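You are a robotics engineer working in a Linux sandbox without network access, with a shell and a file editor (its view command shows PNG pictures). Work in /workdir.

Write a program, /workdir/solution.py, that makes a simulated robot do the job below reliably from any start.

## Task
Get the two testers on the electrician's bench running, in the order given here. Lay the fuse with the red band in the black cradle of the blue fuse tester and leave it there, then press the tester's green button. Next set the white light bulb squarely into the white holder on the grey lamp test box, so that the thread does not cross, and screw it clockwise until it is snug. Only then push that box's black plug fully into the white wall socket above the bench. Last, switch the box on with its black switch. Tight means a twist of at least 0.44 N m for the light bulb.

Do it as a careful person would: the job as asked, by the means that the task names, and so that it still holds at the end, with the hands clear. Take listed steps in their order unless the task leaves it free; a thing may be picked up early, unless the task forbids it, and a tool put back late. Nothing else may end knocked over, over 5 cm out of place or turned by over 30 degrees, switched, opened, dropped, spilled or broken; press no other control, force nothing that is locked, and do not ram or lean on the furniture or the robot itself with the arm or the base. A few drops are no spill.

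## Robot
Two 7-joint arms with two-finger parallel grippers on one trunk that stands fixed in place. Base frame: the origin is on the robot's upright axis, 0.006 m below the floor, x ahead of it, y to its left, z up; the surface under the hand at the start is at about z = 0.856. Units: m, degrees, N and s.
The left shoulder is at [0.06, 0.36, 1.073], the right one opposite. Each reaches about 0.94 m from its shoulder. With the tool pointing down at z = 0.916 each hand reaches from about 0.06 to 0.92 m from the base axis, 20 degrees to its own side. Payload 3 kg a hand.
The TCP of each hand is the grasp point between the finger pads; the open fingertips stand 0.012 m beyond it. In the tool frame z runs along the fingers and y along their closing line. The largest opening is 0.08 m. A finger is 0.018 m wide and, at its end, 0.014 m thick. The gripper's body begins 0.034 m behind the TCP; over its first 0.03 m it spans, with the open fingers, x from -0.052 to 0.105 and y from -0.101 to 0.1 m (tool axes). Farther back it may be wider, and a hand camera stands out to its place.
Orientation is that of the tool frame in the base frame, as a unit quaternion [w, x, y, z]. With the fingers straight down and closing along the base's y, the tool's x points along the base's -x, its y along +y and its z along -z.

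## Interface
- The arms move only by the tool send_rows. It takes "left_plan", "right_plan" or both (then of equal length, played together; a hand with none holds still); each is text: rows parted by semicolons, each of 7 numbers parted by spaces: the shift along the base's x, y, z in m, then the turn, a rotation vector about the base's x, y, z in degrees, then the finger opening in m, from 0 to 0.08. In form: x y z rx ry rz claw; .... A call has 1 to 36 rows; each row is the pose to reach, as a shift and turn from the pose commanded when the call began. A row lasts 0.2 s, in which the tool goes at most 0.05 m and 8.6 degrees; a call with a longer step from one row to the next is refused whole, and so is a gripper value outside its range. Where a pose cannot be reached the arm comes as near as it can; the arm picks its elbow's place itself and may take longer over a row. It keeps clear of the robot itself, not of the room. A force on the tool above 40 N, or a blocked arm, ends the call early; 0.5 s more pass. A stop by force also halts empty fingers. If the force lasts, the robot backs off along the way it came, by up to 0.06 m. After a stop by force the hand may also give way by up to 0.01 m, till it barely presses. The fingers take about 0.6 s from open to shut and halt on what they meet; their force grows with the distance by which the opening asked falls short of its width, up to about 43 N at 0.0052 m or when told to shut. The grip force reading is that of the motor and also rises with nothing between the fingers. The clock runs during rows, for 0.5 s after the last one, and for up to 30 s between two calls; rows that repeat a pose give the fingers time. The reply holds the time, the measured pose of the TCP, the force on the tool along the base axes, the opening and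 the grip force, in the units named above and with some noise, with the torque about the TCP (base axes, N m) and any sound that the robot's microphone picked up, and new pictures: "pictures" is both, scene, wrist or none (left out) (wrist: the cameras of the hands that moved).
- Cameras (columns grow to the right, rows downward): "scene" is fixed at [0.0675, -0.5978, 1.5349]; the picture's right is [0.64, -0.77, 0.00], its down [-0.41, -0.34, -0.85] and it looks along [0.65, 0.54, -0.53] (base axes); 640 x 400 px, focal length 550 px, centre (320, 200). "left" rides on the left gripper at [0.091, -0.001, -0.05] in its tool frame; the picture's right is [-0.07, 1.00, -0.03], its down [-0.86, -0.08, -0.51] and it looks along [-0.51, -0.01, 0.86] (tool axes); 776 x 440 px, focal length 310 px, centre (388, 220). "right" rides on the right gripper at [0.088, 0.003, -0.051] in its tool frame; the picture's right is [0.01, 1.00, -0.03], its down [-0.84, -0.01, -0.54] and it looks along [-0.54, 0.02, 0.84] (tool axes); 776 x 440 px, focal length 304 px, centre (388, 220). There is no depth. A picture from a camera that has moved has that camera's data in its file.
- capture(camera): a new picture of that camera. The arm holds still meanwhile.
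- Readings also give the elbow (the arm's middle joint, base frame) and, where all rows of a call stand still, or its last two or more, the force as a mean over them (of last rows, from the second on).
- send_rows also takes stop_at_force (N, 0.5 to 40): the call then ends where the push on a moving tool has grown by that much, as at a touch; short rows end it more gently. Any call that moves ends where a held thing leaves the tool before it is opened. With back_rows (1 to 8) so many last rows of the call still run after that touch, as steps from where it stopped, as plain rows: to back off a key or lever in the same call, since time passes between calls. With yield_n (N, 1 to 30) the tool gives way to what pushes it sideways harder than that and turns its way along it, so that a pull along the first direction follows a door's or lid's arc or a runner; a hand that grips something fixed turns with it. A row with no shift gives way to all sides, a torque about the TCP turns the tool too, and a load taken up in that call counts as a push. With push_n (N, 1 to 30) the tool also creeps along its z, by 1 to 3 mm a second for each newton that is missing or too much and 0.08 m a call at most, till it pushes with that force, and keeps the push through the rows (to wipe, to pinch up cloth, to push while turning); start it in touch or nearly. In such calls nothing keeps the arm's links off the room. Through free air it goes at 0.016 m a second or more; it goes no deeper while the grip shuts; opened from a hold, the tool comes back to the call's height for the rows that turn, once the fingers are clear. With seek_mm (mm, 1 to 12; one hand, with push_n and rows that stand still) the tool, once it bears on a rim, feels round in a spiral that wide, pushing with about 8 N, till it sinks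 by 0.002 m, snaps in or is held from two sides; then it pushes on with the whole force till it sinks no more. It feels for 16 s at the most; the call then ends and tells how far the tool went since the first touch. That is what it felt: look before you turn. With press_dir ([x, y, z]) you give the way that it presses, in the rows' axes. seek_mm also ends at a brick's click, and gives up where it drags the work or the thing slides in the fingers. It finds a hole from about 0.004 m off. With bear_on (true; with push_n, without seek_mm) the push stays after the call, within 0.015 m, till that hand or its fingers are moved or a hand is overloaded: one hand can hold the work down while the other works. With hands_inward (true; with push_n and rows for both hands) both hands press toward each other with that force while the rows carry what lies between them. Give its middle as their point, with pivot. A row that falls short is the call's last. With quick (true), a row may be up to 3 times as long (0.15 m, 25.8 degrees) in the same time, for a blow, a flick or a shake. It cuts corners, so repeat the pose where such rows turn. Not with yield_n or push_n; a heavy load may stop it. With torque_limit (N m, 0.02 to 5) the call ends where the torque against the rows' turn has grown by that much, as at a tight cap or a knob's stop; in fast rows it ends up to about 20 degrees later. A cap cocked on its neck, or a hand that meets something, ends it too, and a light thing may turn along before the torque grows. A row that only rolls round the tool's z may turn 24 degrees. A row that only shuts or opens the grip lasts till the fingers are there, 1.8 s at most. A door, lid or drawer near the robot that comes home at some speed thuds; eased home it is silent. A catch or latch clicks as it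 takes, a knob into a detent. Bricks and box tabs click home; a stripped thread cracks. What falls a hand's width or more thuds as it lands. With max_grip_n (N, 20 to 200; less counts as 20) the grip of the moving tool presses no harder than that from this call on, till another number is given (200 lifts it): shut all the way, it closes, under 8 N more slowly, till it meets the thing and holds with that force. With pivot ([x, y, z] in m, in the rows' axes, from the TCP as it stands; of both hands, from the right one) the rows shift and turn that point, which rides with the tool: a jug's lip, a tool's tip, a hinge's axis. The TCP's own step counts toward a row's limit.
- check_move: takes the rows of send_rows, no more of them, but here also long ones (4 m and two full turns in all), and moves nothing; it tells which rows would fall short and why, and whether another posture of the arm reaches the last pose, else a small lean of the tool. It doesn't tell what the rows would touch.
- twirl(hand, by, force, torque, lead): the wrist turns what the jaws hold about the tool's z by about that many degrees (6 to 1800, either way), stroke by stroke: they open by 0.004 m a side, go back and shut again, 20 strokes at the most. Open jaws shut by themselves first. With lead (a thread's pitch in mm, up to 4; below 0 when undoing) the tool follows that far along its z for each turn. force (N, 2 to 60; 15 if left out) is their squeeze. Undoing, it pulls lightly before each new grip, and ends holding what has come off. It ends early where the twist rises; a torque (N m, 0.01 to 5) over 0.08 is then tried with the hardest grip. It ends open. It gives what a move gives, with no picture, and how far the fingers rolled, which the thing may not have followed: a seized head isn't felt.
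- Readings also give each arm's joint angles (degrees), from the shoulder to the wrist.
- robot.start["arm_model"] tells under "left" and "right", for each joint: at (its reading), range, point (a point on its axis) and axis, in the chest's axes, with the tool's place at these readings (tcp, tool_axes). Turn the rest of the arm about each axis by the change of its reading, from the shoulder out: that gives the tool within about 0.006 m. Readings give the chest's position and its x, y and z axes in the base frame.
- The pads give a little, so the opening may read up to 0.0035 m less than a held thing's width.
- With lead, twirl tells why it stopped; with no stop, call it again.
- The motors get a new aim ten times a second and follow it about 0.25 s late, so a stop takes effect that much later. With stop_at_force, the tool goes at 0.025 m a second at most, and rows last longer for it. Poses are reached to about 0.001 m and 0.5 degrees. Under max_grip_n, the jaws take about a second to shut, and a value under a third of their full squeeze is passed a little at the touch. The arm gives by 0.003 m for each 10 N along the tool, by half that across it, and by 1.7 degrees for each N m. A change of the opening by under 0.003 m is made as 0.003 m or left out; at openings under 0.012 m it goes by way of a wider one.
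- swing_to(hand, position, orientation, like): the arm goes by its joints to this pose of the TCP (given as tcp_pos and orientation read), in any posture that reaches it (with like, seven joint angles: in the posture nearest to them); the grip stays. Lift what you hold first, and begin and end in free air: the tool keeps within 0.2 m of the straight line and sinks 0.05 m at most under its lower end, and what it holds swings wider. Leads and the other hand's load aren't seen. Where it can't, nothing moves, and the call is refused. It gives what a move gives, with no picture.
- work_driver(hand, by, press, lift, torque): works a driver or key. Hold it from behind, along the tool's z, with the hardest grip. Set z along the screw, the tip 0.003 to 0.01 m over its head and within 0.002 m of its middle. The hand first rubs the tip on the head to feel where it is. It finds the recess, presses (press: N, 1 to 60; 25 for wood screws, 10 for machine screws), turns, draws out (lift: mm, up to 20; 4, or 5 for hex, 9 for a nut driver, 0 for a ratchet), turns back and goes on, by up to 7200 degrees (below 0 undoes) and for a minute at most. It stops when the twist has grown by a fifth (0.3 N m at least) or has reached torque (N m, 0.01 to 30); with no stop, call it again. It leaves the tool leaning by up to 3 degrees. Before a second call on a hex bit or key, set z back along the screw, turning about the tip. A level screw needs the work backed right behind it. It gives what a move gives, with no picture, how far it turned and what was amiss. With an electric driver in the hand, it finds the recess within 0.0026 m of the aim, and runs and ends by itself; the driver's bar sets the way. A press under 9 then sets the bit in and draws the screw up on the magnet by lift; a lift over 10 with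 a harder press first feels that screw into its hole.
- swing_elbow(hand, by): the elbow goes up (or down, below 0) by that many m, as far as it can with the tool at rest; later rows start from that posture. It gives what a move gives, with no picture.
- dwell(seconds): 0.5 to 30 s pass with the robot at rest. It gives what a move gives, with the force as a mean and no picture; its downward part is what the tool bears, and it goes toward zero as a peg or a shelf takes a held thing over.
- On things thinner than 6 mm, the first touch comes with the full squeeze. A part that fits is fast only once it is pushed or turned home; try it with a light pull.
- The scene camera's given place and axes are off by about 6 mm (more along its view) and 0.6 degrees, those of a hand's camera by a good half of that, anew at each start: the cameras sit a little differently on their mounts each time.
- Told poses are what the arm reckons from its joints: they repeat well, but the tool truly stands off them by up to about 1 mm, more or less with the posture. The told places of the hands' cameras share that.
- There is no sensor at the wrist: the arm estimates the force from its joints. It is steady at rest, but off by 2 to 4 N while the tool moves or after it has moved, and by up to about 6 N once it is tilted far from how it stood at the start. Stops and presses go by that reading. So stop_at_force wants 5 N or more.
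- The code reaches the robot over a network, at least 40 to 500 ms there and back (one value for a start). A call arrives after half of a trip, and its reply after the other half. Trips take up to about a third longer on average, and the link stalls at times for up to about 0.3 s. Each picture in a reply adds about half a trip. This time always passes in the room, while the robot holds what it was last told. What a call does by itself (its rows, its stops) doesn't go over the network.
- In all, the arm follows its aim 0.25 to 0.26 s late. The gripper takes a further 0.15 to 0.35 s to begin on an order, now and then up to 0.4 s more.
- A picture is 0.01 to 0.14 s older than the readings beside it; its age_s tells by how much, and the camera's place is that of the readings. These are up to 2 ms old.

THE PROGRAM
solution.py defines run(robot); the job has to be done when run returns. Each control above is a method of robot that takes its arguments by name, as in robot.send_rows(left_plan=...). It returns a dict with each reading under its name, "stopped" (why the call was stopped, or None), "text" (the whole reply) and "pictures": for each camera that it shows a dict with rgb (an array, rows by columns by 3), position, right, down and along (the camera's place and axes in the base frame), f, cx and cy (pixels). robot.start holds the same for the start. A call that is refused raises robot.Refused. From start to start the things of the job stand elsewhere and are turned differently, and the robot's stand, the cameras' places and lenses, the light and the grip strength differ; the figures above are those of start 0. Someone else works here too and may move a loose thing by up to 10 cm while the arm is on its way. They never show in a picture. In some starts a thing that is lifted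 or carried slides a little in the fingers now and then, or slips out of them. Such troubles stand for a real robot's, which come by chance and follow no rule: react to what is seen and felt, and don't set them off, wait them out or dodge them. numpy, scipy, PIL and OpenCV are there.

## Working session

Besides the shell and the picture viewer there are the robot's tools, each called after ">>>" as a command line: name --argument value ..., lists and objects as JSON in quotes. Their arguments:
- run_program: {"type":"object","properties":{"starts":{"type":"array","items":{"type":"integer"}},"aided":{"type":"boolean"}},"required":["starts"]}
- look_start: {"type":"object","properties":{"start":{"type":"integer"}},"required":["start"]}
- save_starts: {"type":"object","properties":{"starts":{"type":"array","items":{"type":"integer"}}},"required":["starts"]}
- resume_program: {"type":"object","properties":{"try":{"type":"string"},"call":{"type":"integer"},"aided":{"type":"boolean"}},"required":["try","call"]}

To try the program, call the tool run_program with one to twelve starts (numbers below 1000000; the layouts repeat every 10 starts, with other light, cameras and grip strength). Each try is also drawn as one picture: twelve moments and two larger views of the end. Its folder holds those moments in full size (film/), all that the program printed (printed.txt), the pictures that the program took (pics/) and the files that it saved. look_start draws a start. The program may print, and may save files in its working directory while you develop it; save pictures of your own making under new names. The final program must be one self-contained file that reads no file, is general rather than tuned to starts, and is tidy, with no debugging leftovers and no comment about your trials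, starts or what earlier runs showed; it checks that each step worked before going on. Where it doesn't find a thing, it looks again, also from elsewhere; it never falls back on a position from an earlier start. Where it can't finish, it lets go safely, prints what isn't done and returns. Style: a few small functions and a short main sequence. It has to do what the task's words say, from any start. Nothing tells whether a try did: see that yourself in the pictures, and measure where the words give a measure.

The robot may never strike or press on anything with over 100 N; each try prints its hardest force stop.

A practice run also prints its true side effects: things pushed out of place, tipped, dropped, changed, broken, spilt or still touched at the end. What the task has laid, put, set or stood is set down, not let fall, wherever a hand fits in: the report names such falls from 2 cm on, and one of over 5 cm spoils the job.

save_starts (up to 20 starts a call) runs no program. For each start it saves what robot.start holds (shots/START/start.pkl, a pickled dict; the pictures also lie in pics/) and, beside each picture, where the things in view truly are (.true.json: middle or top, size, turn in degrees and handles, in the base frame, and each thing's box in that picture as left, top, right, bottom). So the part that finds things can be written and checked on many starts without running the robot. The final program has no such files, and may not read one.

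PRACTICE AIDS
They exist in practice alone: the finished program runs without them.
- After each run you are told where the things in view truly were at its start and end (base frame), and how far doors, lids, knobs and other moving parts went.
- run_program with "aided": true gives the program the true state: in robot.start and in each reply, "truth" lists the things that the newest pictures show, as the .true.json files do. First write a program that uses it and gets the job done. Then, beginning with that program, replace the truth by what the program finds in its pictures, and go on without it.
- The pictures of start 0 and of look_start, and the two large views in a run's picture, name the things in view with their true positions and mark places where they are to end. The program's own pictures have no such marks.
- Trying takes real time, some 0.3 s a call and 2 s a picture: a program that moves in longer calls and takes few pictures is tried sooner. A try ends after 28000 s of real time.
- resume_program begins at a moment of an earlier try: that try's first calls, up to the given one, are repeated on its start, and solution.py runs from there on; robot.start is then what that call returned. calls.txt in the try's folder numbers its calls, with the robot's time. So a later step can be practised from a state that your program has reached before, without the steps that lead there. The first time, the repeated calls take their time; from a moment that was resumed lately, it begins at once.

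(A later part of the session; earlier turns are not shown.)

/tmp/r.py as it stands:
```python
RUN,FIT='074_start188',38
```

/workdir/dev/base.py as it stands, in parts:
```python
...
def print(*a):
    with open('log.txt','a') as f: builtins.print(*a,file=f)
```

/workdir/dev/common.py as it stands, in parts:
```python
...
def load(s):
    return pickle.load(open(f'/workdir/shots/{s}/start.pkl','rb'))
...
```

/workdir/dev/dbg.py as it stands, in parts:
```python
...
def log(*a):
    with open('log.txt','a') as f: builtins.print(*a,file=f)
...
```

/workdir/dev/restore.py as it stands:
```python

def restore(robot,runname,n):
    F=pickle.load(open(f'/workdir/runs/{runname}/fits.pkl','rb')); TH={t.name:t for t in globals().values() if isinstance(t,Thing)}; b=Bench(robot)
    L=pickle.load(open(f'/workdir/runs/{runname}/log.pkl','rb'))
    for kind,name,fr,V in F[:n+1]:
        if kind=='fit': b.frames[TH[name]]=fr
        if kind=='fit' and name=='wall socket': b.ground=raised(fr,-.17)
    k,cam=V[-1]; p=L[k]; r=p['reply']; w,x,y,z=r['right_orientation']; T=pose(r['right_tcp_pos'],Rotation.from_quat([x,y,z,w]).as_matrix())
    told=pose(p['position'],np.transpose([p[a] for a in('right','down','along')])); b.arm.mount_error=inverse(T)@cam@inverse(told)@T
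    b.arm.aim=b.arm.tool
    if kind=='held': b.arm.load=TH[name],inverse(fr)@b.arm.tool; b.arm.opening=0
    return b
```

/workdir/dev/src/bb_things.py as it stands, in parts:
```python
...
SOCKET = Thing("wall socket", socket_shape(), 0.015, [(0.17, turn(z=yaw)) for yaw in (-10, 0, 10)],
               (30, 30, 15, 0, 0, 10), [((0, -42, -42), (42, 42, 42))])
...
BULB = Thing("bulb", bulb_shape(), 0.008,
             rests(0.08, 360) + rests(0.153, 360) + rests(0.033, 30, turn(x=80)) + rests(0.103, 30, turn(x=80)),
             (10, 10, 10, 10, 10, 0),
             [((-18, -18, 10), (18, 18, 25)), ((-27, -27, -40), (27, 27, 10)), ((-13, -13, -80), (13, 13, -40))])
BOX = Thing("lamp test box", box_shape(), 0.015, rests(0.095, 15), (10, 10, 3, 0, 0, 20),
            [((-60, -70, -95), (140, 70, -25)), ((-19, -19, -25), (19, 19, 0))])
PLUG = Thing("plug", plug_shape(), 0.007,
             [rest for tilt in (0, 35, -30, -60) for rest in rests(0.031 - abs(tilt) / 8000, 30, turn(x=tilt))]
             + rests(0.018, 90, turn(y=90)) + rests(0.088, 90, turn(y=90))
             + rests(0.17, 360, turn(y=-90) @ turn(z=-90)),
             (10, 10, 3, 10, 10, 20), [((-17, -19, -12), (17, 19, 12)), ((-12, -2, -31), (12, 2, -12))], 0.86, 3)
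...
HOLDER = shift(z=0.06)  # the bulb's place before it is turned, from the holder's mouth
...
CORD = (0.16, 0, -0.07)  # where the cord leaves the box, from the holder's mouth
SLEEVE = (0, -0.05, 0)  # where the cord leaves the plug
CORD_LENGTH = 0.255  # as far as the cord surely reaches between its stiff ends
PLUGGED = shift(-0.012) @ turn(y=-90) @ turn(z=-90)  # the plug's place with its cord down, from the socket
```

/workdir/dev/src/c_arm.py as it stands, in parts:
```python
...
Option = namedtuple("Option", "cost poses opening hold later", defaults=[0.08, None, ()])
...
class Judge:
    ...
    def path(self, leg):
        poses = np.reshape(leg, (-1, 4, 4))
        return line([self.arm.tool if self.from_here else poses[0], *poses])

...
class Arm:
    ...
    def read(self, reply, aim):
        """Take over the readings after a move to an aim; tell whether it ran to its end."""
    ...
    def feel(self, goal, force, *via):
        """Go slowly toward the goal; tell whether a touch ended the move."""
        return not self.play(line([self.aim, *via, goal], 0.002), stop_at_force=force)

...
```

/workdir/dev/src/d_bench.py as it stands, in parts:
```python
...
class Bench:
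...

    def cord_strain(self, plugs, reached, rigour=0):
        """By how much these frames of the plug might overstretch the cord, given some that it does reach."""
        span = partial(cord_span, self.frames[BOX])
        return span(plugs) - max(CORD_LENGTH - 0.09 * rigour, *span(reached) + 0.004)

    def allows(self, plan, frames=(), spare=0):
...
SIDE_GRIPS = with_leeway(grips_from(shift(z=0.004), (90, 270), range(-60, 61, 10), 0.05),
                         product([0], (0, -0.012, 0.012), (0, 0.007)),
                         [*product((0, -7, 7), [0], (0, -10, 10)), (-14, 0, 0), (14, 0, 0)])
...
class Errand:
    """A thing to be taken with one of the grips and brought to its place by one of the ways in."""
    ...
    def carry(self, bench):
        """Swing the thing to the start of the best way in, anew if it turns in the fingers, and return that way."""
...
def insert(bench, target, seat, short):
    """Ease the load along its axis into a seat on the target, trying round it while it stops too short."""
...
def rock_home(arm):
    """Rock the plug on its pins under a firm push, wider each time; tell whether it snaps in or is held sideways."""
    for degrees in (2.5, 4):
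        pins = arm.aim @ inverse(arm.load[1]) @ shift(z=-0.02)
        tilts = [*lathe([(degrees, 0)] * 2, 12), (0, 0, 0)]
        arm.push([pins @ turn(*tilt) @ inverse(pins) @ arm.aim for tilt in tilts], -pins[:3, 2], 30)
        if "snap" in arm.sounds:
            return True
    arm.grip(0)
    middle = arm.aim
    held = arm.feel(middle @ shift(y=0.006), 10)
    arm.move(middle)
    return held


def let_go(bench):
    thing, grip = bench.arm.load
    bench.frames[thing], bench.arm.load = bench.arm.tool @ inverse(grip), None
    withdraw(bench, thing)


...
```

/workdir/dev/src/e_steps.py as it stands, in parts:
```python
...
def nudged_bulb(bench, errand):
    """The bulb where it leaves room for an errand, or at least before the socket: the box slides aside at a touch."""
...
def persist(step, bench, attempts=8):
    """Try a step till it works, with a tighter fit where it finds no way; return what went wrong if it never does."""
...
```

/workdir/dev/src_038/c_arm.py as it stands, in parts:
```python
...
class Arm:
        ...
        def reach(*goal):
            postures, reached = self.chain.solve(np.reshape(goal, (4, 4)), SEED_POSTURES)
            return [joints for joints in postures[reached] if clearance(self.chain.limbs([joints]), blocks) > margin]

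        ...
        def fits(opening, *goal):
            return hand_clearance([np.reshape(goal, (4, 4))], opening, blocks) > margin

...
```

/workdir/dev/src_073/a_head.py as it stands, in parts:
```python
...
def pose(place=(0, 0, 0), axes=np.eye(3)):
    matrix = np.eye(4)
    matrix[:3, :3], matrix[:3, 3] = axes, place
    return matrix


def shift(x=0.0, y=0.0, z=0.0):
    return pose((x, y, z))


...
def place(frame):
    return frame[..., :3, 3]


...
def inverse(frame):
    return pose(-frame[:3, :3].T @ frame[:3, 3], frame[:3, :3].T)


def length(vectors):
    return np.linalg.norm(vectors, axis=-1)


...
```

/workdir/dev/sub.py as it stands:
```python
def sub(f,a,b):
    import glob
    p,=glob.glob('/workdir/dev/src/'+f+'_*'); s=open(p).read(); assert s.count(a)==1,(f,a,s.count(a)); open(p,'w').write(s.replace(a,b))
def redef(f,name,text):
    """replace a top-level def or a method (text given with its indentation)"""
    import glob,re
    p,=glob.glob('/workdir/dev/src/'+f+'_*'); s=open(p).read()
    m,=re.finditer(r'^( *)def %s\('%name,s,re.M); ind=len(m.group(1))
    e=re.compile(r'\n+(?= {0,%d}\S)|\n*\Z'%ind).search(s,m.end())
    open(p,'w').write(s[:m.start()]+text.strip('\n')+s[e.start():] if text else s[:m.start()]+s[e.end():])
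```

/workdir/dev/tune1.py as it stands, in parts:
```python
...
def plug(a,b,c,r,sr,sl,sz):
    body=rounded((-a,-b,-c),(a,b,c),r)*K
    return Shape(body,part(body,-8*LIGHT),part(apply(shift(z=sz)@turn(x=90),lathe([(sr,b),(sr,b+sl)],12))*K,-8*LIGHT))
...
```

```bash
cd /workdir && for s in 208 213; do awk '/## plug_in/{p=1} /## switch_on/{p=0} p' runs/076_start$s/log.txt | awk '/confirm wall/{p=1} p' | grep -vE 'swing_to|picture|allows|route|chose|confirm' | sed -E 's/q \[[^]]*\]//; s/send_rows r//; s/.press_dir.: \[[^]]*\]//; s/M \[[^]]*\]//; s/\(right hand\)//' | cut -c1-160 | head -36; done
```

```text
.187  t 388.2 [0.8688, -0.4655, 1.0105] F [0.8, -1.3, 0.7]  w 0.0394     
!188  t 390.7 [0.883, -0.4664, 1.0086] F [3.2, -2.5, -0.5]  w 0.0394   {'stop_at_force': 6}  stopped in row 9 : the force on the tool changed by as much as was 
!189  t 398.2 [0.8885, -0.4667, 1.009] F [-0.3, -2.5, 2.4]  w 0.0394   {'push_n': 12, , 'seek_mm': 6}  stopped in row 2 : it sank and bears again, or is held fr
#35 [190] held plug sup 0.55 ev 20 err [ 1.3  0.6 -0.6] yaw -92 tilt 89.3 (true -92 92)
#    slide [-0.2 -0.3  0.2] [ 0.3  1.4 -0.4] w 0.0394
.191  t 404.5 [0.8907, -0.4667, 1.0093] F [-33.7, 3.2, 1.3]  w 0.0382   {'push_n': 30, }  
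!192  t 405.8 [0.89, -0.4674, 1.009] F [-3.1, -2.8, 1.2]  w 0.0382   {'push_n': 30, }  stopped in row 4 : the force on the tool passed its limit at 46 N (the re
.193  t 407.3 [0.89, -0.4675, 1.0091] F [-4.2, -1.4, 0.9]  w 0.0382     
.194  t 408.8 [0.8901, -0.4673, 1.009] F [-1.4, -10.1, 2.7]  w 0.0382   {'stop_at_force': 10}  
.195  t 409.6 [0.8901, -0.4674, 1.009] F [-5.0, -1.3, 0.4]  w 0.0382     
.196  t 411.8 [0.8752, -0.4692, 1.0085] F [27.5, -7.7, 2.2]  w 0.0367     
#36 [197] held plug sup 0.60 ev 25 err [ 1.9  2.  -1.4] yaw -81 tilt 82.5 (true -89 89)
#    slide [-8.5  0.3  7.7] [-8.7  6.8 -7.5] w 0.0367
.198  t 414.3 [0.8605, -0.4648, 1.0043] F [1.1, -2.9, 0.4]  w 0.0367     
!199  t 416.1 [0.8666, -0.4652, 1.0033] F [1.3, -2.1, -0.8]  w 0.0367   {'stop_at_force': 6}  stopped in row 5 : the force on the tool changed by as much as was
!200  t 421.9 [0.8765, -0.4661, 1.002] F [-0.8, -2.2, 1.3]  w 0.0359   {'push_n': 12, , 'seek_mm': 6}  stopped in row 2 : it sank and bears again, or is held fr
#38 [201] held plug sup 0.56 ev 23 err [-1.   0.6 -0.7] yaw -91 tilt 119.4 (true -92 118)
#    slide [ 3.6  0.8 -7.2] [ -0.5 -23.9  -0.4] w 0.0359
.202  t 423.5 [0.8671, -0.4654, 1.0035] F [7.2, -4.7, 4.9]  w 0.0359     
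#39 [203] held plug sup 0.57 ev 24 err [-2.3  1.2 -0.1] yaw -91 tilt 120.7 (true -92 117)
#    slide [ 1.4 -0.  -0.3] [ 0.1 -1.9 -0.6] w 0.0359
#41 [204] held plug sup 0.55 ev 22 err [-2.2  1.3 -0.3] yaw -92 tilt 119.6 (true -92 117)
#    slide [-0.   0.2 -0. ] [0.7 1.1 0.4] w 0.0359
#42 [210] held plug sup 0.52 ev 20 err [-2.3  1.   1.1] yaw -93 tilt 91.2 (true -94 88)
#    slide [0.2 0.  0. ] [-0.  -1.3 -0. ] w 0.0359
.211  t 432.9 [0.8624, -0.4691, 1.0134] F [1.1, -0.6, 1.0]  w 0.0359     
!212  t 434.4 [0.8654, -0.4692, 1.0124] F [0.5, -0.5, 0.3]  w 0.0359   {'stop_at_force': 6}  stopped in row 4 : the force on the tool changed by as much as was 
!213  t 442.5 [0.879, -0.4656, 1.0107] F [0.1, 0.2, 1.8]  w 0.0359   {'push_n': 12, , 'seek_mm': 6}  stopped in row 2 : it sank and bears again, or is held from
#43 [214] held plug sup 0.57 ev 24 err [-2.1  0.5  0.2] yaw -92 tilt 90.7 (true -93 89)
#    slide [-0.1 -0.1 -0. ] [ 0.1  1.2 -0.1] w 0.0359
!215  t 448.7 [0.885, -0.466, 1.0098] F [-28.3, 1.8, -1.3]  w 0.0359   {'push_n': 30, } snap 
.216  t 451.4 [0.885, -0.466, 1.0099] F [1.4, -0.4, 1.0]  w 0.0519     
.217  t 453.1 [0.8528, -0.4644, 1.068] F [1.4, -0.9, 0.1]  w 0.0519     
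.219  t 456.7 [0.8472, -0.4785, 1.1429] F [1.6, 0.9, 2.3]  w 0.08     
#44 [225] fit plug sup 0.68 ev 136 err [0.8 0.4 1. ] yaw -93 tilt 91.4 (true -92 90)
#45 [225] fit plug sup 0.68 ev 137 err [0.8 0.4 0.9] yaw -93 tilt 91.3 (true -92 90)
.180  t 349.5 [0.7772, -0.4566, 1.0227] F [-0.4, 2.9, -1.5]  w 0.036     
!181  t 351.9 [0.79, -0.4588, 1.0235] F [-1.9, -0.5, -0.8]  w 0.036   {'stop_at_force': 6}  stopped in row 9 : the force on the tool changed by as much as was a
!182  t 360.4 [0.7976, -0.4602, 1.0236] F [-3.1, 0.5, -1.6]  w 0.036   {'push_n': 12, , 'seek_mm': 6}  stopped in row 2 : it sank and bears again, or is held fr
#35 [183] held plug sup 0.45 ev 12 err [ 0.5 -0.2 -0.7] yaw -93 tilt 90.4 (true -93 89)
#    slide [-0.7 -0.6  0.3] [ 0.2  0.9 -0.1] w 0.036
!184  t 362.5 [0.7994, -0.4609, 1.0233] F [-7.2, -0.6, -1.9]  w 0.036   {'push_n': 30, }  stopped in row 5 : the force on the tool passed its limit at 46 N (the
!185  t 364.0 [0.8007, -0.4611, 1.0233] F [0.6, 3.1, -0.5]  w 0.0364   {'push_n': 30, }  stopped in row 5 : the force on the tool passed its limit at 40 N (the 
.186  t 365.4 [0.8007, -0.4611, 1.0233] F [-7.8, 0.9, -0.9]  w 0.0364     
!187  t 367.0 [0.8008, -0.4611, 1.0233] F [-3.5, 1.9, -1.0]  w 0.0363   {'stop_at_force': 10}  stopped in row 4 : the force on the tool changed by as much as wa
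.188  t 367.8 [0.8008, -0.4611, 1.0233] F [-4.5, 1.7, -0.6]  w 0.0363     
.189  t 369.4 [0.8015, -0.461, 1.0221] F [-0.4, 1.3, 1.2]  w 0.0523     
.190  t 371.0 [0.7446, -0.4629, 1.0621] F [-0.2, 0.3, -0.6]  w 0.0523     
.194  t 378.4 [0.7621, -0.4738, 1.1403] F [0.2, -0.6, 0.6]  w 0.08     
#36 [200] fit plug sup 0.66 ev 140 err [ 0.7 -0.1 -0.2] yaw -93 tilt 89.9 (true -92 90)
#37 [200] fit plug sup 0.66 ev 139 err [ 0.7 -0.1 -0.2] yaw -93 tilt 89.9 (true -92 90)
.205  t 397.4 [0.7515, -0.4696, 1.0253] F [-1.5, 1.8, 1.5]  w 0.0     
.207  t 398.8 [0.7726, -0.4601, 1.0192] F [-1.6, 0.9, 0.5]  w 0.0     
!208  t 402.5 [0.7851, -0.4601, 1.0177] F [-2.7, 1.7, 0.3]  w 0.0031   {'stop_at_force': 38} snap stopped in row 15 : the force on the tool passed its limit at 
.209  t 404.8 [0.7536, -0.468, 1.0248] F [-0.1, 1.9, 0.8]  w 0.0     
.214  t 413.4 [0.7656, -0.4857, 1.1406] F [-2.0, 1.2, -0.5]  w 0.08     
#39 [219] fit plug sup 0.70 ev 146 err [-0.6 -0.6  0.6] yaw -92 tilt 91.1 (true -93 90)
#40 [219] fit plug sup 0.70 ev 146 err [-0.6 -0.6  0.6] yaw -92 tilt 91.1 (true -93 90)
```

```bash
cd /workdir && grep -E 'touch|send_rows|slide' runs/075_start188/log.txt | cut -c1-200; python3 - <<'E'
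import sys; sys.path.insert(0,'dev')
from sub import *
sub('d','''    held = arm.feel(middle @ shift(y=0.006), 10)
''','''    held = arm.feel(middle @ shift(y=0.006), 10) or length(place(arm.tool - middle)) < 0.002
''')
redef_txt='''    def cord_strain(self, plugs, reached, rigour=0):
        """By how much these frames of the plug might overstretch the cord, given some that it does reach."""
        span = partial(cord_span, self.frames[BOX])
        return span(plugs) - max(CORD_LENGTH - 0.09 * rigour, *span(reached) + 0.004)
'''
sub('d',redef_txt,'''    def cord_strain(self, plugs, safe, rigour=0):
        """By how much frames of the plug might overstretch the cord or hook it over the socket, given some safe ones."""
        def overhang(frames):
            return place(inverse(self.frames[SOCKET]) @ frames @ pose(2 * SLEEVE))[..., ::2].min(-1)

        span = partial(cord_span, self.frames[BOX])
        return np.maximum(span(plugs) - max(CORD_LENGTH - 0.09 * rigour, *span(safe) + 0.004),
                          overhang(plugs) - max(-0.04 * rigour, *overhang(safe) + 0.004))
''')
sub('bb','SLEEVE = (0, -0.05, 0)  #','SLEEVE = np.array([0, -0.05, 0])  #')
E
dev/mk && python3 dev/lint.py 2>&1 | grep -v blank | tail; cat dev/t_route.py
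```

```text
!2 send_rows r t 423.6 [0.8875, -0.465, 0.9943] F [-2.9, 0.8, -3.8] M [-0.18, -0.07, 0.1] w 0.036 q [-34, 49, 30, 82, -57, 9, 35]  {'stop_at_force': 8}  stopped in row 3 (right hand): the force on the
touch True [0.0016 0.0008 0.0005]
.3 send_rows r t 425.0 [0.8881, -0.4692, 0.9941] F [-4.2, 5.2, -4.4] M [-0.12, 0.23, 0.26] w 0.036 q [-35, 49, 31, 82, -56, 9, 34]  {'stop_at_force': 8}  
touch False [ 0.0011 -0.0033  0.0012]
#    slide [ 1.3 -1.   2.1] [-0.  -0.1 -1.2] w 0.036
1590 164 _note('held',t,_last[0].frame); mv,sp=difference(inverse(grip),inverse(arm.tool)@_last[0].frame); log('#    slide',(mv*1000).round(1),sp.round(1),'w',arm.width)
1594 167 l=v.sample(v.project(m+lathe([(0.014,-0.005),(0.014,0.012)]))[None])[0]@LIGHT; l=l[np.isfinite(l)]; log('# glows',r,len(l),'%.2f %.3f'%(l.mean(),l.std()/l.mean()))
1598 264 if len(o.poses)>1 and 'patience' not in k: log('# chose','cost %.1f'%o.cost,_tool(o.poses[1]),'->',_tool([*o.poses,*o.later][-1]),'gap',*('%.0f'%(1000*hand_clearance(line([P[0],*P]),o.opening,blocks)) for P in(o.poses,o.later) if len(P)),'open %.3f'%o.opening)
1600 134 for _n in ('find_the_bench','lay_the_fuse','press_the_button','fit_the_bulb','make_room_at_the_box','set_down','plug_in','switch_on'):
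1601 137 if _n in _G: _wrap(_G,_n,before=lambda *a,_n=_n,**k:(log('##',_n,'call',SPY.n,'cpu %.0f'%time.process_time()),setattr(SPY,'tag',_n)))
1623 156 import traceback; log('#! FAILED UNEXPECTED',traceback.format_exc()[-1500:] if len(str(e))<300 else traceback.format_tb(e.__traceback__)); raise
unused local arm in _chosen
unused local options in _chosen
unused local s in truth
1625 lines
"""python3 dev/t_route.py PART NPARTS [ids]: plans the recorded swings; prints the closest new approach of each"""
import sys; sys.path.insert(0,'/workdir/dev')
from replay import *
def corpus():
    f=open('/workdir/dev/swings.pkl','rb')
    while True:
        try: yield pickle.load(f)
        except EOFError: return
TH={t.name:t for t in vars(plan).values() if isinstance(t,Thing)}; b=Bench(Fake()); arms={a.side:a for a in(b.arm,b.idle)}
def setup(c):
    b.arm=arms[c['side']]; b.idle=arms['left' if c['side']=='right' else 'right']; a=b.arm
    a.joints,b.idle.joints,a.width,a.way_back,b.screwed,b.ground=c['joints'],c['idle'],c['width'],c['back'],c['screwed'],c['ground']
    a.load=c['load'] and (TH[c['load'][0]],c['load'][1]); b.frames={TH[k]:v for k,v in c['frames'].items()}; TRUE.update(b.frames); a.random=np.random.default_rng(0); return a
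if __name__=='__main__':
  for i,c in enumerate(corpus()):
    if i%int(sys.argv[2])!=int(sys.argv[1]) or sys.argv[3:] and str(i) not in sys.argv[3:]: continue
    a=setup(c); P=[]; a.swing=P.extend; plan.OUT.clear(); t=time.time()
    try: plan._swing_to(b,c['goal'])
    except Blocked: print(i,c['tag'].replace(' ','_'),-99,0,'%.1f'%(time.time()-t),'BLOCKED',flush=True); continue
    t=time.time()-t; load=a.load[0] if a.load else None
    if b.screwed: b.frames[BULB]=b.frames[BOX]@HOLDER
    bl=b.blocks(load); S=a.body(evenly([a.joints,*P])); g=np.array([np.reshape(gaps(S,[x]),S.shape[:2]) for x in bl]); e=np.minimum(g[:,0],g[:,-1])[:,None]
    g=np.where(g<e-.004,g,.099); k=np.unravel_index(g.argmin(),g.shape)
    print(i,c['tag'].replace(' ','_'),'%.0f'%min(99,1000*g.min()),len(P),'%.1f'%t,names(bl)[k[0]].replace(' ','_'),'s%d/%d'%(k[2],S.shape[1]),'end%.0f'%(1000*e.min()),*plan.OUT,flush=True)
```

```bash
cd /workdir && ls /tmp/rr_* | grep -v '\.[01]$' | tr '\n' ' '; f=$(ls -t /tmp/rr_* | grep -v '\.[01]$' | head -1); echo $f; awk '{n++; c+=$4; t+=$5; for(k=0;k<=12;k+=2) if($3<k) h[k]++; if($3==-99) b++} END{printf "n %d calls %d time %.0f blocked %d  below:",n,c,t,b; for(k=0;k<=12;k+=2) printf " %d:%d",k,h[k]; print ""}' $f; timeout 550 dev/rr hook 2>&1 | tail -3
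```

```text
/tmp/rr_new /tmp/rr_old /tmp/rr_new
n 775 calls 2393 time 423 blocked 0  below: 0:0 2:0 4:0 6:0 8:7 10:12 12:19
n 775 calls 2389 time 465 blocked 0  below: 0:0 2:0 4:0 6:0 8:8 10:12 12:19
```

```bash
cd /workdir && cat dev/x_go.py dev/x_ins.py; cat > dev/x_carry.py <<'E'

def run(robot):
    b=restore(robot,RUN,FIT); b.screwed=260; b.frames[BULB]=b.frames[BOX]@HOLDER
    e=Errand(PLUG, SIDE_GRIPS, [Option(0, b.frames[SOCKET] @ PLUGGED @ [shift(z=0.028), shift(z=0.005)])])
    load,b.arm.load=b.arm.load,None; b.frames[BULB]=nudged_bulb(b,e); b.arm.load=load
    e.carry(b); b.arm.sounds=''
    insert(b, SOCKET, b.frames[SOCKET] @ PLUGGED, 0.015); let_go(b)
    log(persist(plug_in,b,2))
E
echo "RUN,FIT,TRIES='076_start188',39,2" > /tmp/r.py; dev/mk dev/restore.py /tmp/r.py dev/x_carry.py && python3 -c "import solution" && echo built
```

```text
def run(robot):
    b=restore(robot,RUN,FIT); b.frames[BULB]=b.frames[BOX]@HOLDER
    for s in (plug_in,switch_on):
        if persist(s,b,TRIES): break

def run(robot):
    b=restore(robot,RUN,FIT); b.frames[BULB]=b.frames[BOX]@HOLDER; log('## plug_in')
    def go(b):
        if AFTER_SEEK:
            check_load(b.arm,3); b.arm.move(pose(.015*(b.frames[SOCKET]@PLUGGED)[:3,2])@b.arm.aim,step=.005)
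        insert(b, SOCKET, b.frames[SOCKET] @ PLUGGED, 0.015, seek=True); rock_home(b.arm); let_go(b)
    with suppress(Failed): go(b)
    persist(plug_in,b,TRIES)
built
```

>>> resume_program --try "076_start188" --call 188 --aided true

```text
start 188: the program ran to its end; ended at 447 s after 42 calls; force stops 0; side effects: none; picture: runs/077_start188/film.png
truly, at the start (base frame, m): red fuse middle [0.394, 0.106, 0.854], turned -7.0 degrees; fuse cradle top [0.51, 0.193, 0.887], turned -90.0 degrees; fuse test button middle [0.595, 0.148, 0.891], slid to -0.0 (shut 0.0, open 0.004); lamp test box middle [0.782, -0.414, 0.893], turned 7.0 degrees; lamp test box plug middle [0.891, -0.282, 0.867], turned 113.0 degrees; lamp test box socket middle [0.922, -0.468, 1.016], turned -92.0 degrees; saddles drawer middle [0.839, -0.265, 1.303], slid to 0.025 (shut 0.0, open 0.128); pins packet middle [0.829, -0.064, 1.366], turned -96.0 degrees; markers drawer middle [0.839, -0.265, 1.238], slid to 0.025 (shut 0.0, open 0.128); earths drawer middle [0.864, -0.265, 1.368], slid to 0.0 (shut 0.0, open 0.128); blanks drawer middle [0.849, 0.035, 1.368], slid to 0.0252 (shut 0.0, open 0.128); pins drawer middle [0.846, -0.065, 1.368], slid to 0.0251 (shut 0.0, open 0.128); markers packet middle [0.862, -0.265, 1.236], turned -88.0 degrees; bushes packet middle [0.859, -0.072, 1.236], turned -109.0 degrees; caps drawer middle [0.875, 0.034, 1.303], slid to -0.0 (shut 0.0, open 0.128); spares drawer middle [0.871, -0.066, 1.303], slid to -0.0 (shut 0.0, open 0.128)
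truly, at the end (base frame, m): red fuse middle [0.514, 0.19, 0.896], turned -91.0 degrees; fuse cradle top [0.51, 0.193, 0.887], turned -91.0 degrees; fuse test button middle [0.595, 0.148, 0.891], slid to -0.0 (shut 0.0, open 0.004); lamp test box middle [0.782, -0.413, 0.893], turned 8.0 degrees; lamp test box plug middle [0.908, -0.467, 1.016], turned -91.0 degrees; lamp test box socket middle [0.922, -0.468, 1.016], turned -92.0 degrees; light bulb middle [0.742, -0.419, 0.971], turned 72.0 degrees; lamp test box cord middle [0.919, -0.398, 0.929]; markers drawer middle [0.839, -0.265, 1.238], slid to 0.025 (shut 0.0, open 0.128); saddles drawer middle [0.839, -0.265, 1.303], slid to 0.025 (shut 0.0, open 0.128); earths drawer middle [0.864, -0.265, 1.368], slid to 0.0 (shut 0.0, open 0.128); lock rings packet middle [0.845, -0.165, 1.236], turned -92.0 degrees; lock rings drawer middle [0.843, -0.165, 1.238], slid to 0.025 (shut 0.0, open 0.128); crimps packet middle [0.845, -0.165, 1.301], turned -92.0 degrees; crimps drawer middle [0.842, -0.165, 1.303], slid to 0.0251 (shut 0.0, open 0.128); studs drawer middle [0.868, -0.165, 1.368], slid to 0.0 (shut 0.0, open 0.128)
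truly, parts that move: fuse test button slides from 0 (shut) to 4 (open) mm: -0 at the start, -0 to 3.5 on the way, -0 at the end; saddles drawer slides from 0 (shut) to 128 (open) mm: 25 at the start, 25 to 25 on the way, 25 at the end; markers drawer slides from 0 (shut) to 128 (open) mm: 25 at the start, 25 to 25 on the way, 25 at the end; earths drawer slides from 0 (shut) to 128 (open) mm: 0 at the start, 0 to 0 on the way, 0 at the end; blanks drawer slides from 0 (shut) to 128 (open) mm: 25.2 at the start, 25.2 to 25.2 on the way, 25.2 at the end; pins drawer slides from 0 (shut) to 128 (open) mm: 25.1 at the start, 25.1 to 25.1 on the way, 25.1 at the end; caps drawer slides from 0 (shut) to 128 (open) mm: -0 at the start, -0 to -0 on the way, -0 at the end; spares drawer slides from 0 (shut) to 128 (open) mm: -0 at the start, -0 to -0 on the way, -0 at the end
```

```bash
cd /workdir && grep -vE 'picture|allows|chose' runs/077_start188/log.txt | sed -E 's/q \[[^]]*\]//; s/send_rows r//; s/.press_dir.: \[[^]]*\]//; s/M \[[^]]*\]//; s/\(right hand\)//' | cut -c1-130 | head -32; cp -r dev/src dev/src_077; dev/mk final; python3 dev/lint.py | grep -v blank | tail -5; cat dev/mk
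```

```text
#0 [1] held plug sup 0.68 ev 42 err [ 0.1  1.9 -0.1] yaw 112 tilt 2.7 (true 111 1)
#    slide [ 0.4  0.1 -0.2] [-0.2 -0.3  0.2] w 0.0384
# route 6235 rigour 0.16 12
.2 swing_to r t 390.0 [0.906, -0.2884, 0.9358] F [-1.6, 1.2, -2.5]  w 0.0383  dq 0.8   
.3 swing_to r t 391.3 [0.9045, -0.3171, 0.9738] F [-0.6, 1.0, -1.9]  w 0.0382  dq 0.7   
.4 swing_to r t 393.1 [0.8938, -0.3304, 0.9879] F [0.9, 0.7, -1.6]  w 0.0382  dq 0.7   
.5 swing_to r t 394.5 [0.8413, -0.2618, 0.9914] F [1.1, -0.4, -2.1]  w 0.0382  dq 3.9   
.6 swing_to r t 395.5 [0.8281, -0.2561, 1.0249] F [2.0, 0.7, -2.4]  w 0.0382  dq 5.4   
.7 swing_to r t 396.6 [0.8384, -0.3154, 1.0425] F [1.5, 0.3, -1.9]  w 0.0382  dq 0.6   
.8 swing_to r t 397.7 [0.8415, -0.3722, 1.0629] F [0.1, 1.6, -1.2]  w 0.0382  dq 2.5   
.9 swing_to r t 398.9 [0.8582, -0.371, 1.0814] F [1.2, 1.1, -2.5]  w 0.0383  dq 1.1   
.10 swing_to r t 400.0 [0.8695, -0.3716, 1.0923] F [0.6, 1.8, -2.6]  w 0.0383  dq 6.1   
.11 swing_to r t 401.3 [0.8783, -0.4013, 1.1031] F [0.7, 1.3, -2.7]  w 0.0383  dq 5.6   
.12 swing_to r t 402.6 [0.8813, -0.4324, 1.1039] F [0.7, 1.3, -0.9]  w 0.0382  dq 2.5   
.13 swing_to r t 403.9 [0.8778, -0.4679, 1.0941] F [0.7, 2.0, -1.9]  w 0.0382  dq 4.6   
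.14 swing_to r t 405.3 [0.8664, -0.4741, 1.0525] F [1.4, 2.8, -1.1]  w 0.0382  dq 0.5   
.15 swing_to r t 406.3 [0.8613, -0.4733, 1.0362] F [0.1, 1.6, 0.2]  w 0.0382  dq 0.8   
.16 swing_to r t 407.3 [0.8605, -0.4646, 1.0034] F [-0.7, 0.9, 0.1]  w 0.0382  dq 4.5   
#1 [17] held plug sup 0.64 ev 38 err [-1.2 -0.4 -1.2] yaw -94 tilt 88.0 (true -95 88)
#    slide [ 0.  -0.2  0.6] [ 0.7  2.4 -0.8] w 0.0382
#2 [18] held plug sup 0.69 ev 43 err [-1.1 -1.  -1.5] yaw -94 tilt 86.2 (true -95 88)
#    slide [-0.1  0.4  0.1] [ 0.2  1.9 -0.3] w 0.0382
#3 [18] confirm wall socket sup 0.71 ev 22 err [-0.6 -0.2 -1.4] yaw -4 tilt 0.0 (true -92 90)
.19  t 409.3 [0.8628, -0.4643, 1.0032] F [-1.0, 1.1, -0.9]  w 0.0382     
!20  t 411.5 [0.8754, -0.4657, 1.0017] F [2.0, -0.9, -1.9]  w 0.038   {'stop_at_force': 6}  stopped in row 8 : the force on the to
!21  t 414.5 [0.8812, -0.4668, 1.0011] F [1.1, -1.0, 0.1]  w 0.038   {'push_n': 12, , 'seek_mm': 6}  stopped in row 2 : it sank an
#4 [22] held plug sup 0.68 ev 41 err [-1.2 -0.2 -1.4] yaw -94 tilt 88.7 (true -93 91)
#    slide [-0.2  0.2  0.2] [ 0.3  2.4 -0.6] w 0.038
!23  t 420.5 [0.8898, -0.4675, 1.0016] F [-33.0, 6.3, -1.4]  w 0.0374   {'push_n': 30, } snap 
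.24  t 423.0 [0.8896, -0.4673, 1.0016] F [-1.1, 2.7, -0.5]  w 0.0532     
.25  t 424.7 [0.8394, -0.4723, 1.0397] F [0.5, 0.1, 0.5]  w 0.0534     
## plug_in call 25 cpu 30
835 121 """By how much frames of the plug might overstretch the cord or hook it over the socket, given some safe ones."""
1502 lines
#!/bin/bash
# usage: dev/mk [extra files]  -> solution.py (with debug hooks);  dev/mk final -> clean
cd /workdir; if [ "$1" = final ]; then cat dev/src/a_* dev/src/b_* dev/src/bb_* dev/src/[c-e]_* > solution.py; else cat dev/src/a_* dev/src/b_* dev/src/bb_* dev/src/[c-e]_* "$@" dev/dbg.py dev/dbg2.py > solution.py; fi; python3 -B -c "import solution"
```

```bash
cd /workdir && python3 - <<'E'
import sys; sys.path.insert(0,'dev')
from sub import *
sub('d','''hook it over the socket, given some safe ones."""''','''hook it over the socket, given safe ones."""''')
E
awk '/## plug_in/{p=1} p' runs/076_start217/log.txt | awk '/confirm plug/{p=1} p' | grep -vE 'allows' | sed -E 's/q \[[^]]*\]//; s/send_rows r//; s/swing_to r/sw/; s/.press_dir.: \[[^]]*\]//; s/M \[[^]]*\]//; s/\(right hand\)//; s/ dq.*//' | awk '/fit plug/{q=1} !(q&&/ sw |picture/)' | cut -c1-130 | head -60
```

```text
#30 [161] confirm plug sup 0.60 ev 43 err [-0.5  1.1 -0.1] yaw -19 tilt 15.8 (true -20 17)
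.162  t 321.6 [0.9228, -0.2646, 0.8909] F [0.6, -0.3, 0.4]  w 0.0522   {'stop_at_force': 9}  
.163  t 323.5 [0.923, -0.2645, 0.8913] F [1.3, -0.6, 1.7]  w 0.0402     
.164  t 324.7 [0.9226, -0.2641, 0.9027] F [-0.6, 1.1, -2.7]  w 0.0402     
.165  t 328.4 [0.8782, -0.1905, 0.9821] F [-0.2, -3.0, -2.6]  w 0.0402     
.166 picture 40
#31 [166] held plug sup 0.56 ev 26 err [-1.   1.   2.3] yaw -15 tilt 73.3 (true -16 73)
#    slide [0.2 0.5 0.3] [0.6 1.  0.2] w 0.0402
# chose cost 0.0 head -21 lean 91 xz -0.0 -> head -21 lean 91 xz -0.0 gap 38 open 0.050
# chose cost 0.8 head 90 lean 30 xz -0.5 -> head 90 lean 30 xz 0.3 gap 47 open 0.040
.167 sw t 334.0 [0.85, -0.1939, 0.9791] F [2.5, -2.3, -4.0]  w 0.0402 
.168 sw t 335.2 [0.8205, -0.2176, 0.9694] F [-2.5, 0.9, -5.7]  w 0.0402 
.169 sw t 336.4 [0.7881, -0.2572, 0.974] F [0.0, 0.5, -9.1]  w 0.04 
.170  t 344.2 [0.7887, -0.2582, 0.9748] F [-0.3, -2.0, -6.0]  w 0.0402     
.171  t 345.9 [0.7886, -0.2579, 0.9744] F [-1.3, -2.3, -6.4]  w 0.0402     
# chose cost 0.0 head -21 lean 91 xz -0.0 -> head -21 lean 91 xz -0.0 gap 38 open 0.050
.172 sw t 347.6 [0.8401, -0.2636, 0.9936] F [0.3, -0.7, -6.6]  w 0.04 
.173 sw t 349.0 [0.8799, -0.3651, 0.9779] F [-1.4, 3.4, -2.9]  w 0.04 
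.174 sw t 350.2 [0.8889, -0.3592, 0.9842] F [-0.9, 3.9, -2.2]  w 0.04 
.175 sw t 351.3 [0.8986, -0.3512, 1.006] F [-1.2, 3.5, -2.5]  w 0.04 
.176 sw t 352.8 [0.9056, -0.3467, 1.0188] F [-1.3, 2.8, -5.0]  w 0.04 
.177 sw t 353.6 [0.9056, -0.3437, 1.015] F [-1.1, 2.3, -2.5]  w 0.04 
.178 picture 41
#32 [178] held plug sup 0.63 ev 37 err [0.5 1.6 1.8] yaw -91 tilt 92.1 (true -91 92)
#    slide [1.1 0.8 1.7] [-1.5 -5.2  1.6] w 0.04
.179 picture 42
#33 [179] held plug sup 0.64 ev 39 err [0.6 1.2 1.8] yaw -91 tilt 92.3 (true -91 92)
#    slide [-0.3 -0.   0.2] [-0.1 -0.4  0.2] w 0.04
#34 [179] confirm wall socket sup 0.39 ev 8 err [1.  0.  1.4] yaw 5 tilt 0.0 (true -85 90)
.180  t 355.9 [0.9068, -0.3454, 1.0142] F [-0.4, 0.8, -1.8]  w 0.04     
!181  t 357.7 [0.9143, -0.3437, 1.0144] F [-0.7, 1.5, -2.3]  w 0.04   {'stop_at_force': 6}  stopped in row 6 : the force on the to
!182  t 363.8 [0.9281, -0.3426, 1.0171] F [-0.7, 1.5, -1.7]  w 0.04   {'push_n': 12, , 'seek_mm': 6}  stopped in row 2 : it sank a
.183 picture 43
#35 [183] held plug sup 0.55 ev 28 err [0.  1.2 2. ] yaw -84 tilt 90.9 (true -84 91)
#    slide [-0.2 -0.   0.1] [ 0.1  0.6 -0. ] w 0.04
!184  t 369.9 [0.9361, -0.3407, 1.0176] F [-29.2, -3.1, 1.2]  w 0.0402   {'push_n': 30, } snap 
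.185  t 372.6 [0.9361, -0.3406, 1.0177] F [-0.4, 0.3, 0.9]  w 0.0562     
.186  t 374.3 [0.8774, -0.3227, 1.0158] F [1.2, 0.2, 0.8]  w 0.0562     
.187 sw t 376.6 [0.8588, -0.3645, 1.0177] F [0.6, 1.6, 0.3]  w 0.0562 
.188 sw t 378.6 [0.8508, -0.3547, 1.0446] F [-0.7, 0.2, -1.1]  w 0.0562 
.189 sw t 380.2 [0.8561, -0.3449, 1.0791] F [0.1, 0.2, -0.5]  w 0.0562 
.190 sw t 381.7 [0.865, -0.344, 1.1238] F [0.2, -0.4, -3.0]  w 0.0562 
.191  t 383.6 [0.865, -0.3439, 1.1236] F [0.6, -0.5, -2.3]  w 0.08     
.192 picture 44
.193 sw t 385.7 [0.871, -0.3499, 1.0259] F [1.0, -1.0, 0.2]  w 0.08 
.194 sw t 387.3 [0.8739, -0.3399, 1.0377] F [-0.3, 0.7, -0.6]  w 0.08 
.195 sw t 388.6 [0.8679, -0.3384, 1.056] F [0.4, 0.1, -0.3]  w 0.08 
.196 sw t 389.9 [0.845, -0.2933, 1.071] F [0.5, 1.4, -1.3]  w 0.08 
.197 sw t 390.9 [0.8371, -0.2633, 1.0694] F [0.1, 1.1, -0.5]  w 0.08 
.198 picture 45
.199 sw t 392.8 [0.8537, -0.3267, 1.0695] F [0.5, 1.2, -1.3]  w 0.08 
.200 sw t 394.1 [0.859, -0.3517, 1.0526] F [0.8, 1.3, -0.2]  w 0.08 
.201 sw t 395.6 [0.8522, -0.3417, 1.0505] F [-0.4, 0.3, -1.0]  w 0.08 
.202 sw t 397.0 [0.8381, -0.3229, 1.0991] F [-0.6, -0.9, -0.6]  w 0.08 
.203 picture 46
#36 [203] fit plug sup 0.56 ev 94 err [ 0.1 -1.3 -3.3] yaw -93 tilt 86.7 (true -85 90)
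#37 [203] fit plug sup 0.56 ev 94 err [ 0.1 -1.3 -3.3] yaw -93 tilt 86.6 (true -85 90)
## switch_on call 203 cpu 72
# glows False 48 2.07 0.010
# glows False 48 2.17 0.075
```

View /workdir/runs/076_start217/film.png

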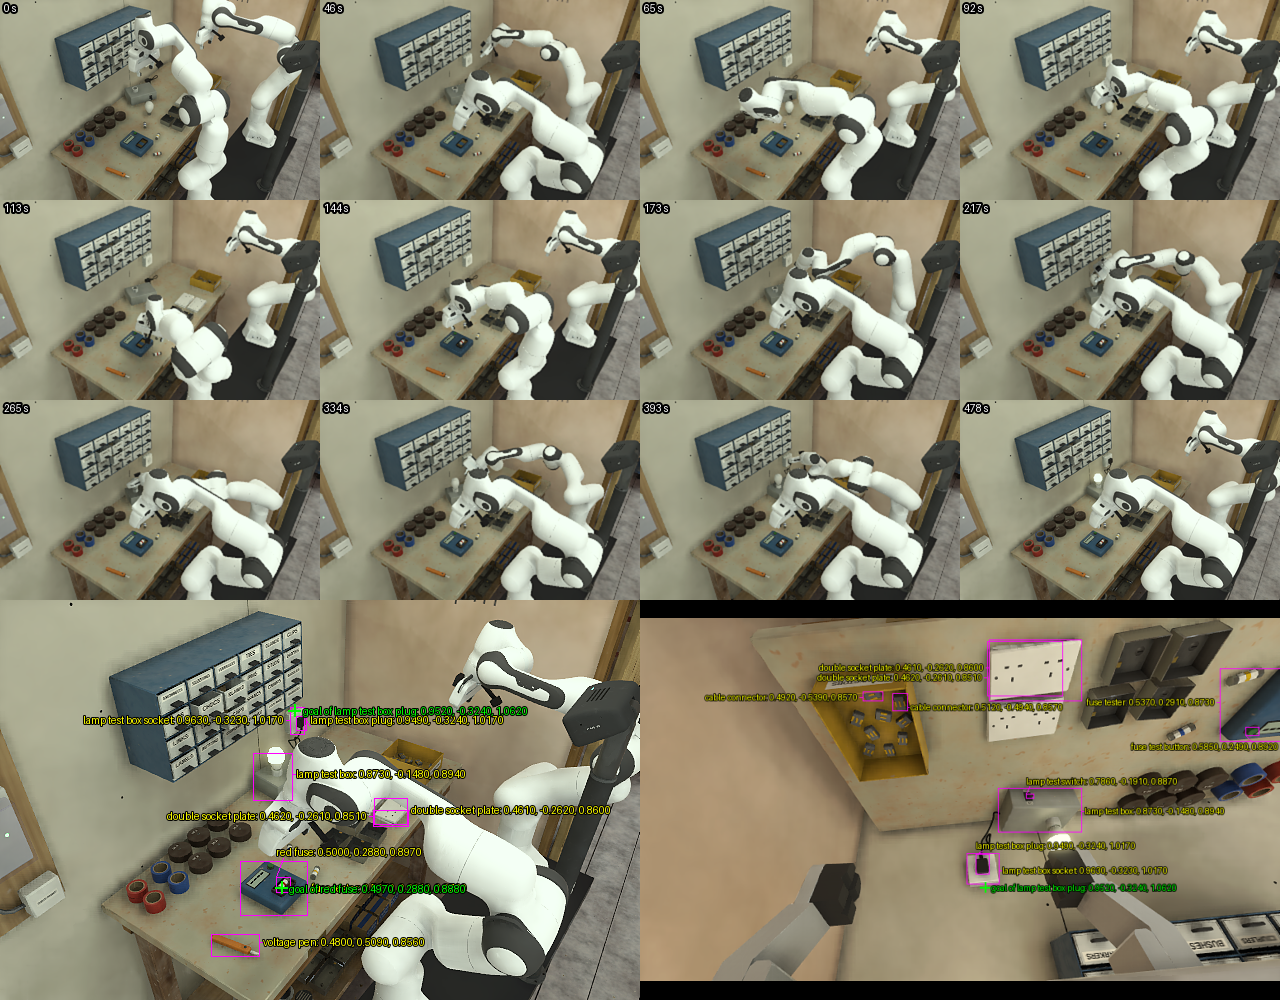

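```bash
cd /workdir && grep -E 'picture' runs/076_start217/log.txt | sed -n '34,42p' | tr '\n' ' '; python3 - <<'E' 2>&1 | tail -3
import pickle,cv2,numpy as np
L=pickle.load(open('/workdir/runs/076_start217/log.pkl','rb'))
o=[cv2.putText(np.ascontiguousarray(L[k]['rgb'][20:380,168:608,::-1]),L[k]['tag'].split()[0],(4,16),0,.5,(0,255,255)) for k in (36,38,39,40,44,46)]
cv2.imwrite('/tmp/m.png',np.vstack([np.hstack(o[:3]),np.hstack(o[3:])]))
E
```

```text
.151 picture 36 .156 picture 37 .158 picture 38 .161 picture 39 .166 picture 40 .178 picture 41 .179 picture 42 .183 picture 43 .192 picture 44 
```

View /tmp/m.png

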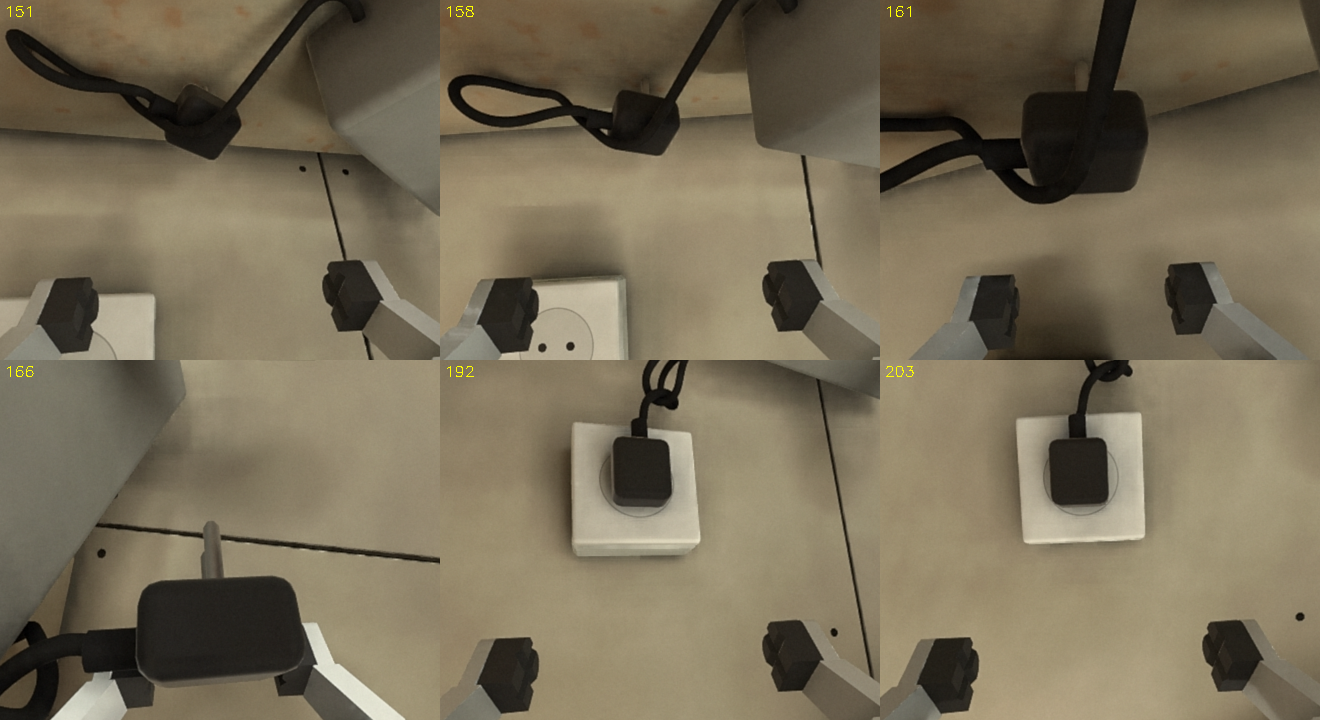

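```bash
cd /workdir && ls runs/076_start217; cat > dev/boxmove.py <<'E'
"""python3 dev/boxmove.py GLOB : how far the box moved between its first and last good fit"""
import sys,glob,pickle,re,numpy as np
for d in sorted(glob.glob('/workdir/runs/'+sys.argv[1])):
    try: F=pickle.load(open(d+'/fits.pkl','rb')); t=open(d+'/log.txt').read()
    except Exception: continue
    B=[f[2] for f in F if f[1]=='lamp test box']
    if len(B)<2 or '## switch_on' not in t: continue
    a,b=B[min(1,len(B)-2)],B[-1]; m=lambda T:T[:2,3]+.04*T[:2,0]; h=lambda T:np.degrees(np.arctan2(T[1,0],T[0,0]))
    w=re.findall(r'held plug.*\n.* w (\S+)',t)
    print(d.split('/')[-1],'%.0f mm %.0f deg'%(1000*np.linalg.norm(m(a)-m(b)),(h(b)-h(a)+180)%360-180),list(dict.fromkeys(round(1000*float(x)) for x in w)),re.findall(r'confirm plug.*\(true (.*)\)',t)[:2])
E
python3 dev/boxmove.py '*7' 2>&1 | tail -20; echo; python3 dev/boxmove.py '0[67]*' 2>&1 | awk '$2>25 || $4>15 || $4<-15' | tail -30
```

```text
calls.txt
film
film.png
fits.pkl
log.pkl
log.txt
pics
printed.txt
solution.py
022_start7 62 mm 5 deg [40, 42, 37, 53] ['-19 17', '-62 13']
041_start7 0 mm -0 deg [45, 36] ['-19 17', '-1 2']
046_start7 8 mm 4 deg [54] ['-59 2']
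059_start7 28 mm 1 deg [40] ['-19 17']
060_start27 27 mm 4 deg [40] ['-17 9']
061_start107 35 mm 6 deg [40] ['-19 16']
064_start117 94 mm 8 deg [40] ['-21 21']
069_start137 92 mm 21 deg [40] ['-20 15']
073_start147 62 mm 23 deg [40] ['-20 18']
076_start217 65 mm 21 deg [40] ['-20 17']

060_start27 27 mm 4 deg [40] ['-17 9']
061_start102 26 mm 11 deg [40] ['-141 1', '-95 87']
061_start107 35 mm 6 deg [40] ['-19 16']
064_start117 94 mm 8 deg [40] ['-21 21']
066_start116 51 mm -26 deg [38, 36, 40, 37] ['-90 1', '-129 65']
066_start126 40 mm -16 deg [36, 40] ['-91 1', '-100 3']
069_start137 92 mm 21 deg [40] ['-20 15']
073_start147 62 mm 23 deg [40] ['-20 18']
074_start166 39 mm -11 deg [36, 35] ['-90 1']
074_start176 28 mm -17 deg [37] ['-91 1']
076_start212 29 mm 13 deg [40] ['-141 1', '-128 4']
076_start217 65 mm 21 deg [40] ['-20 17']
```

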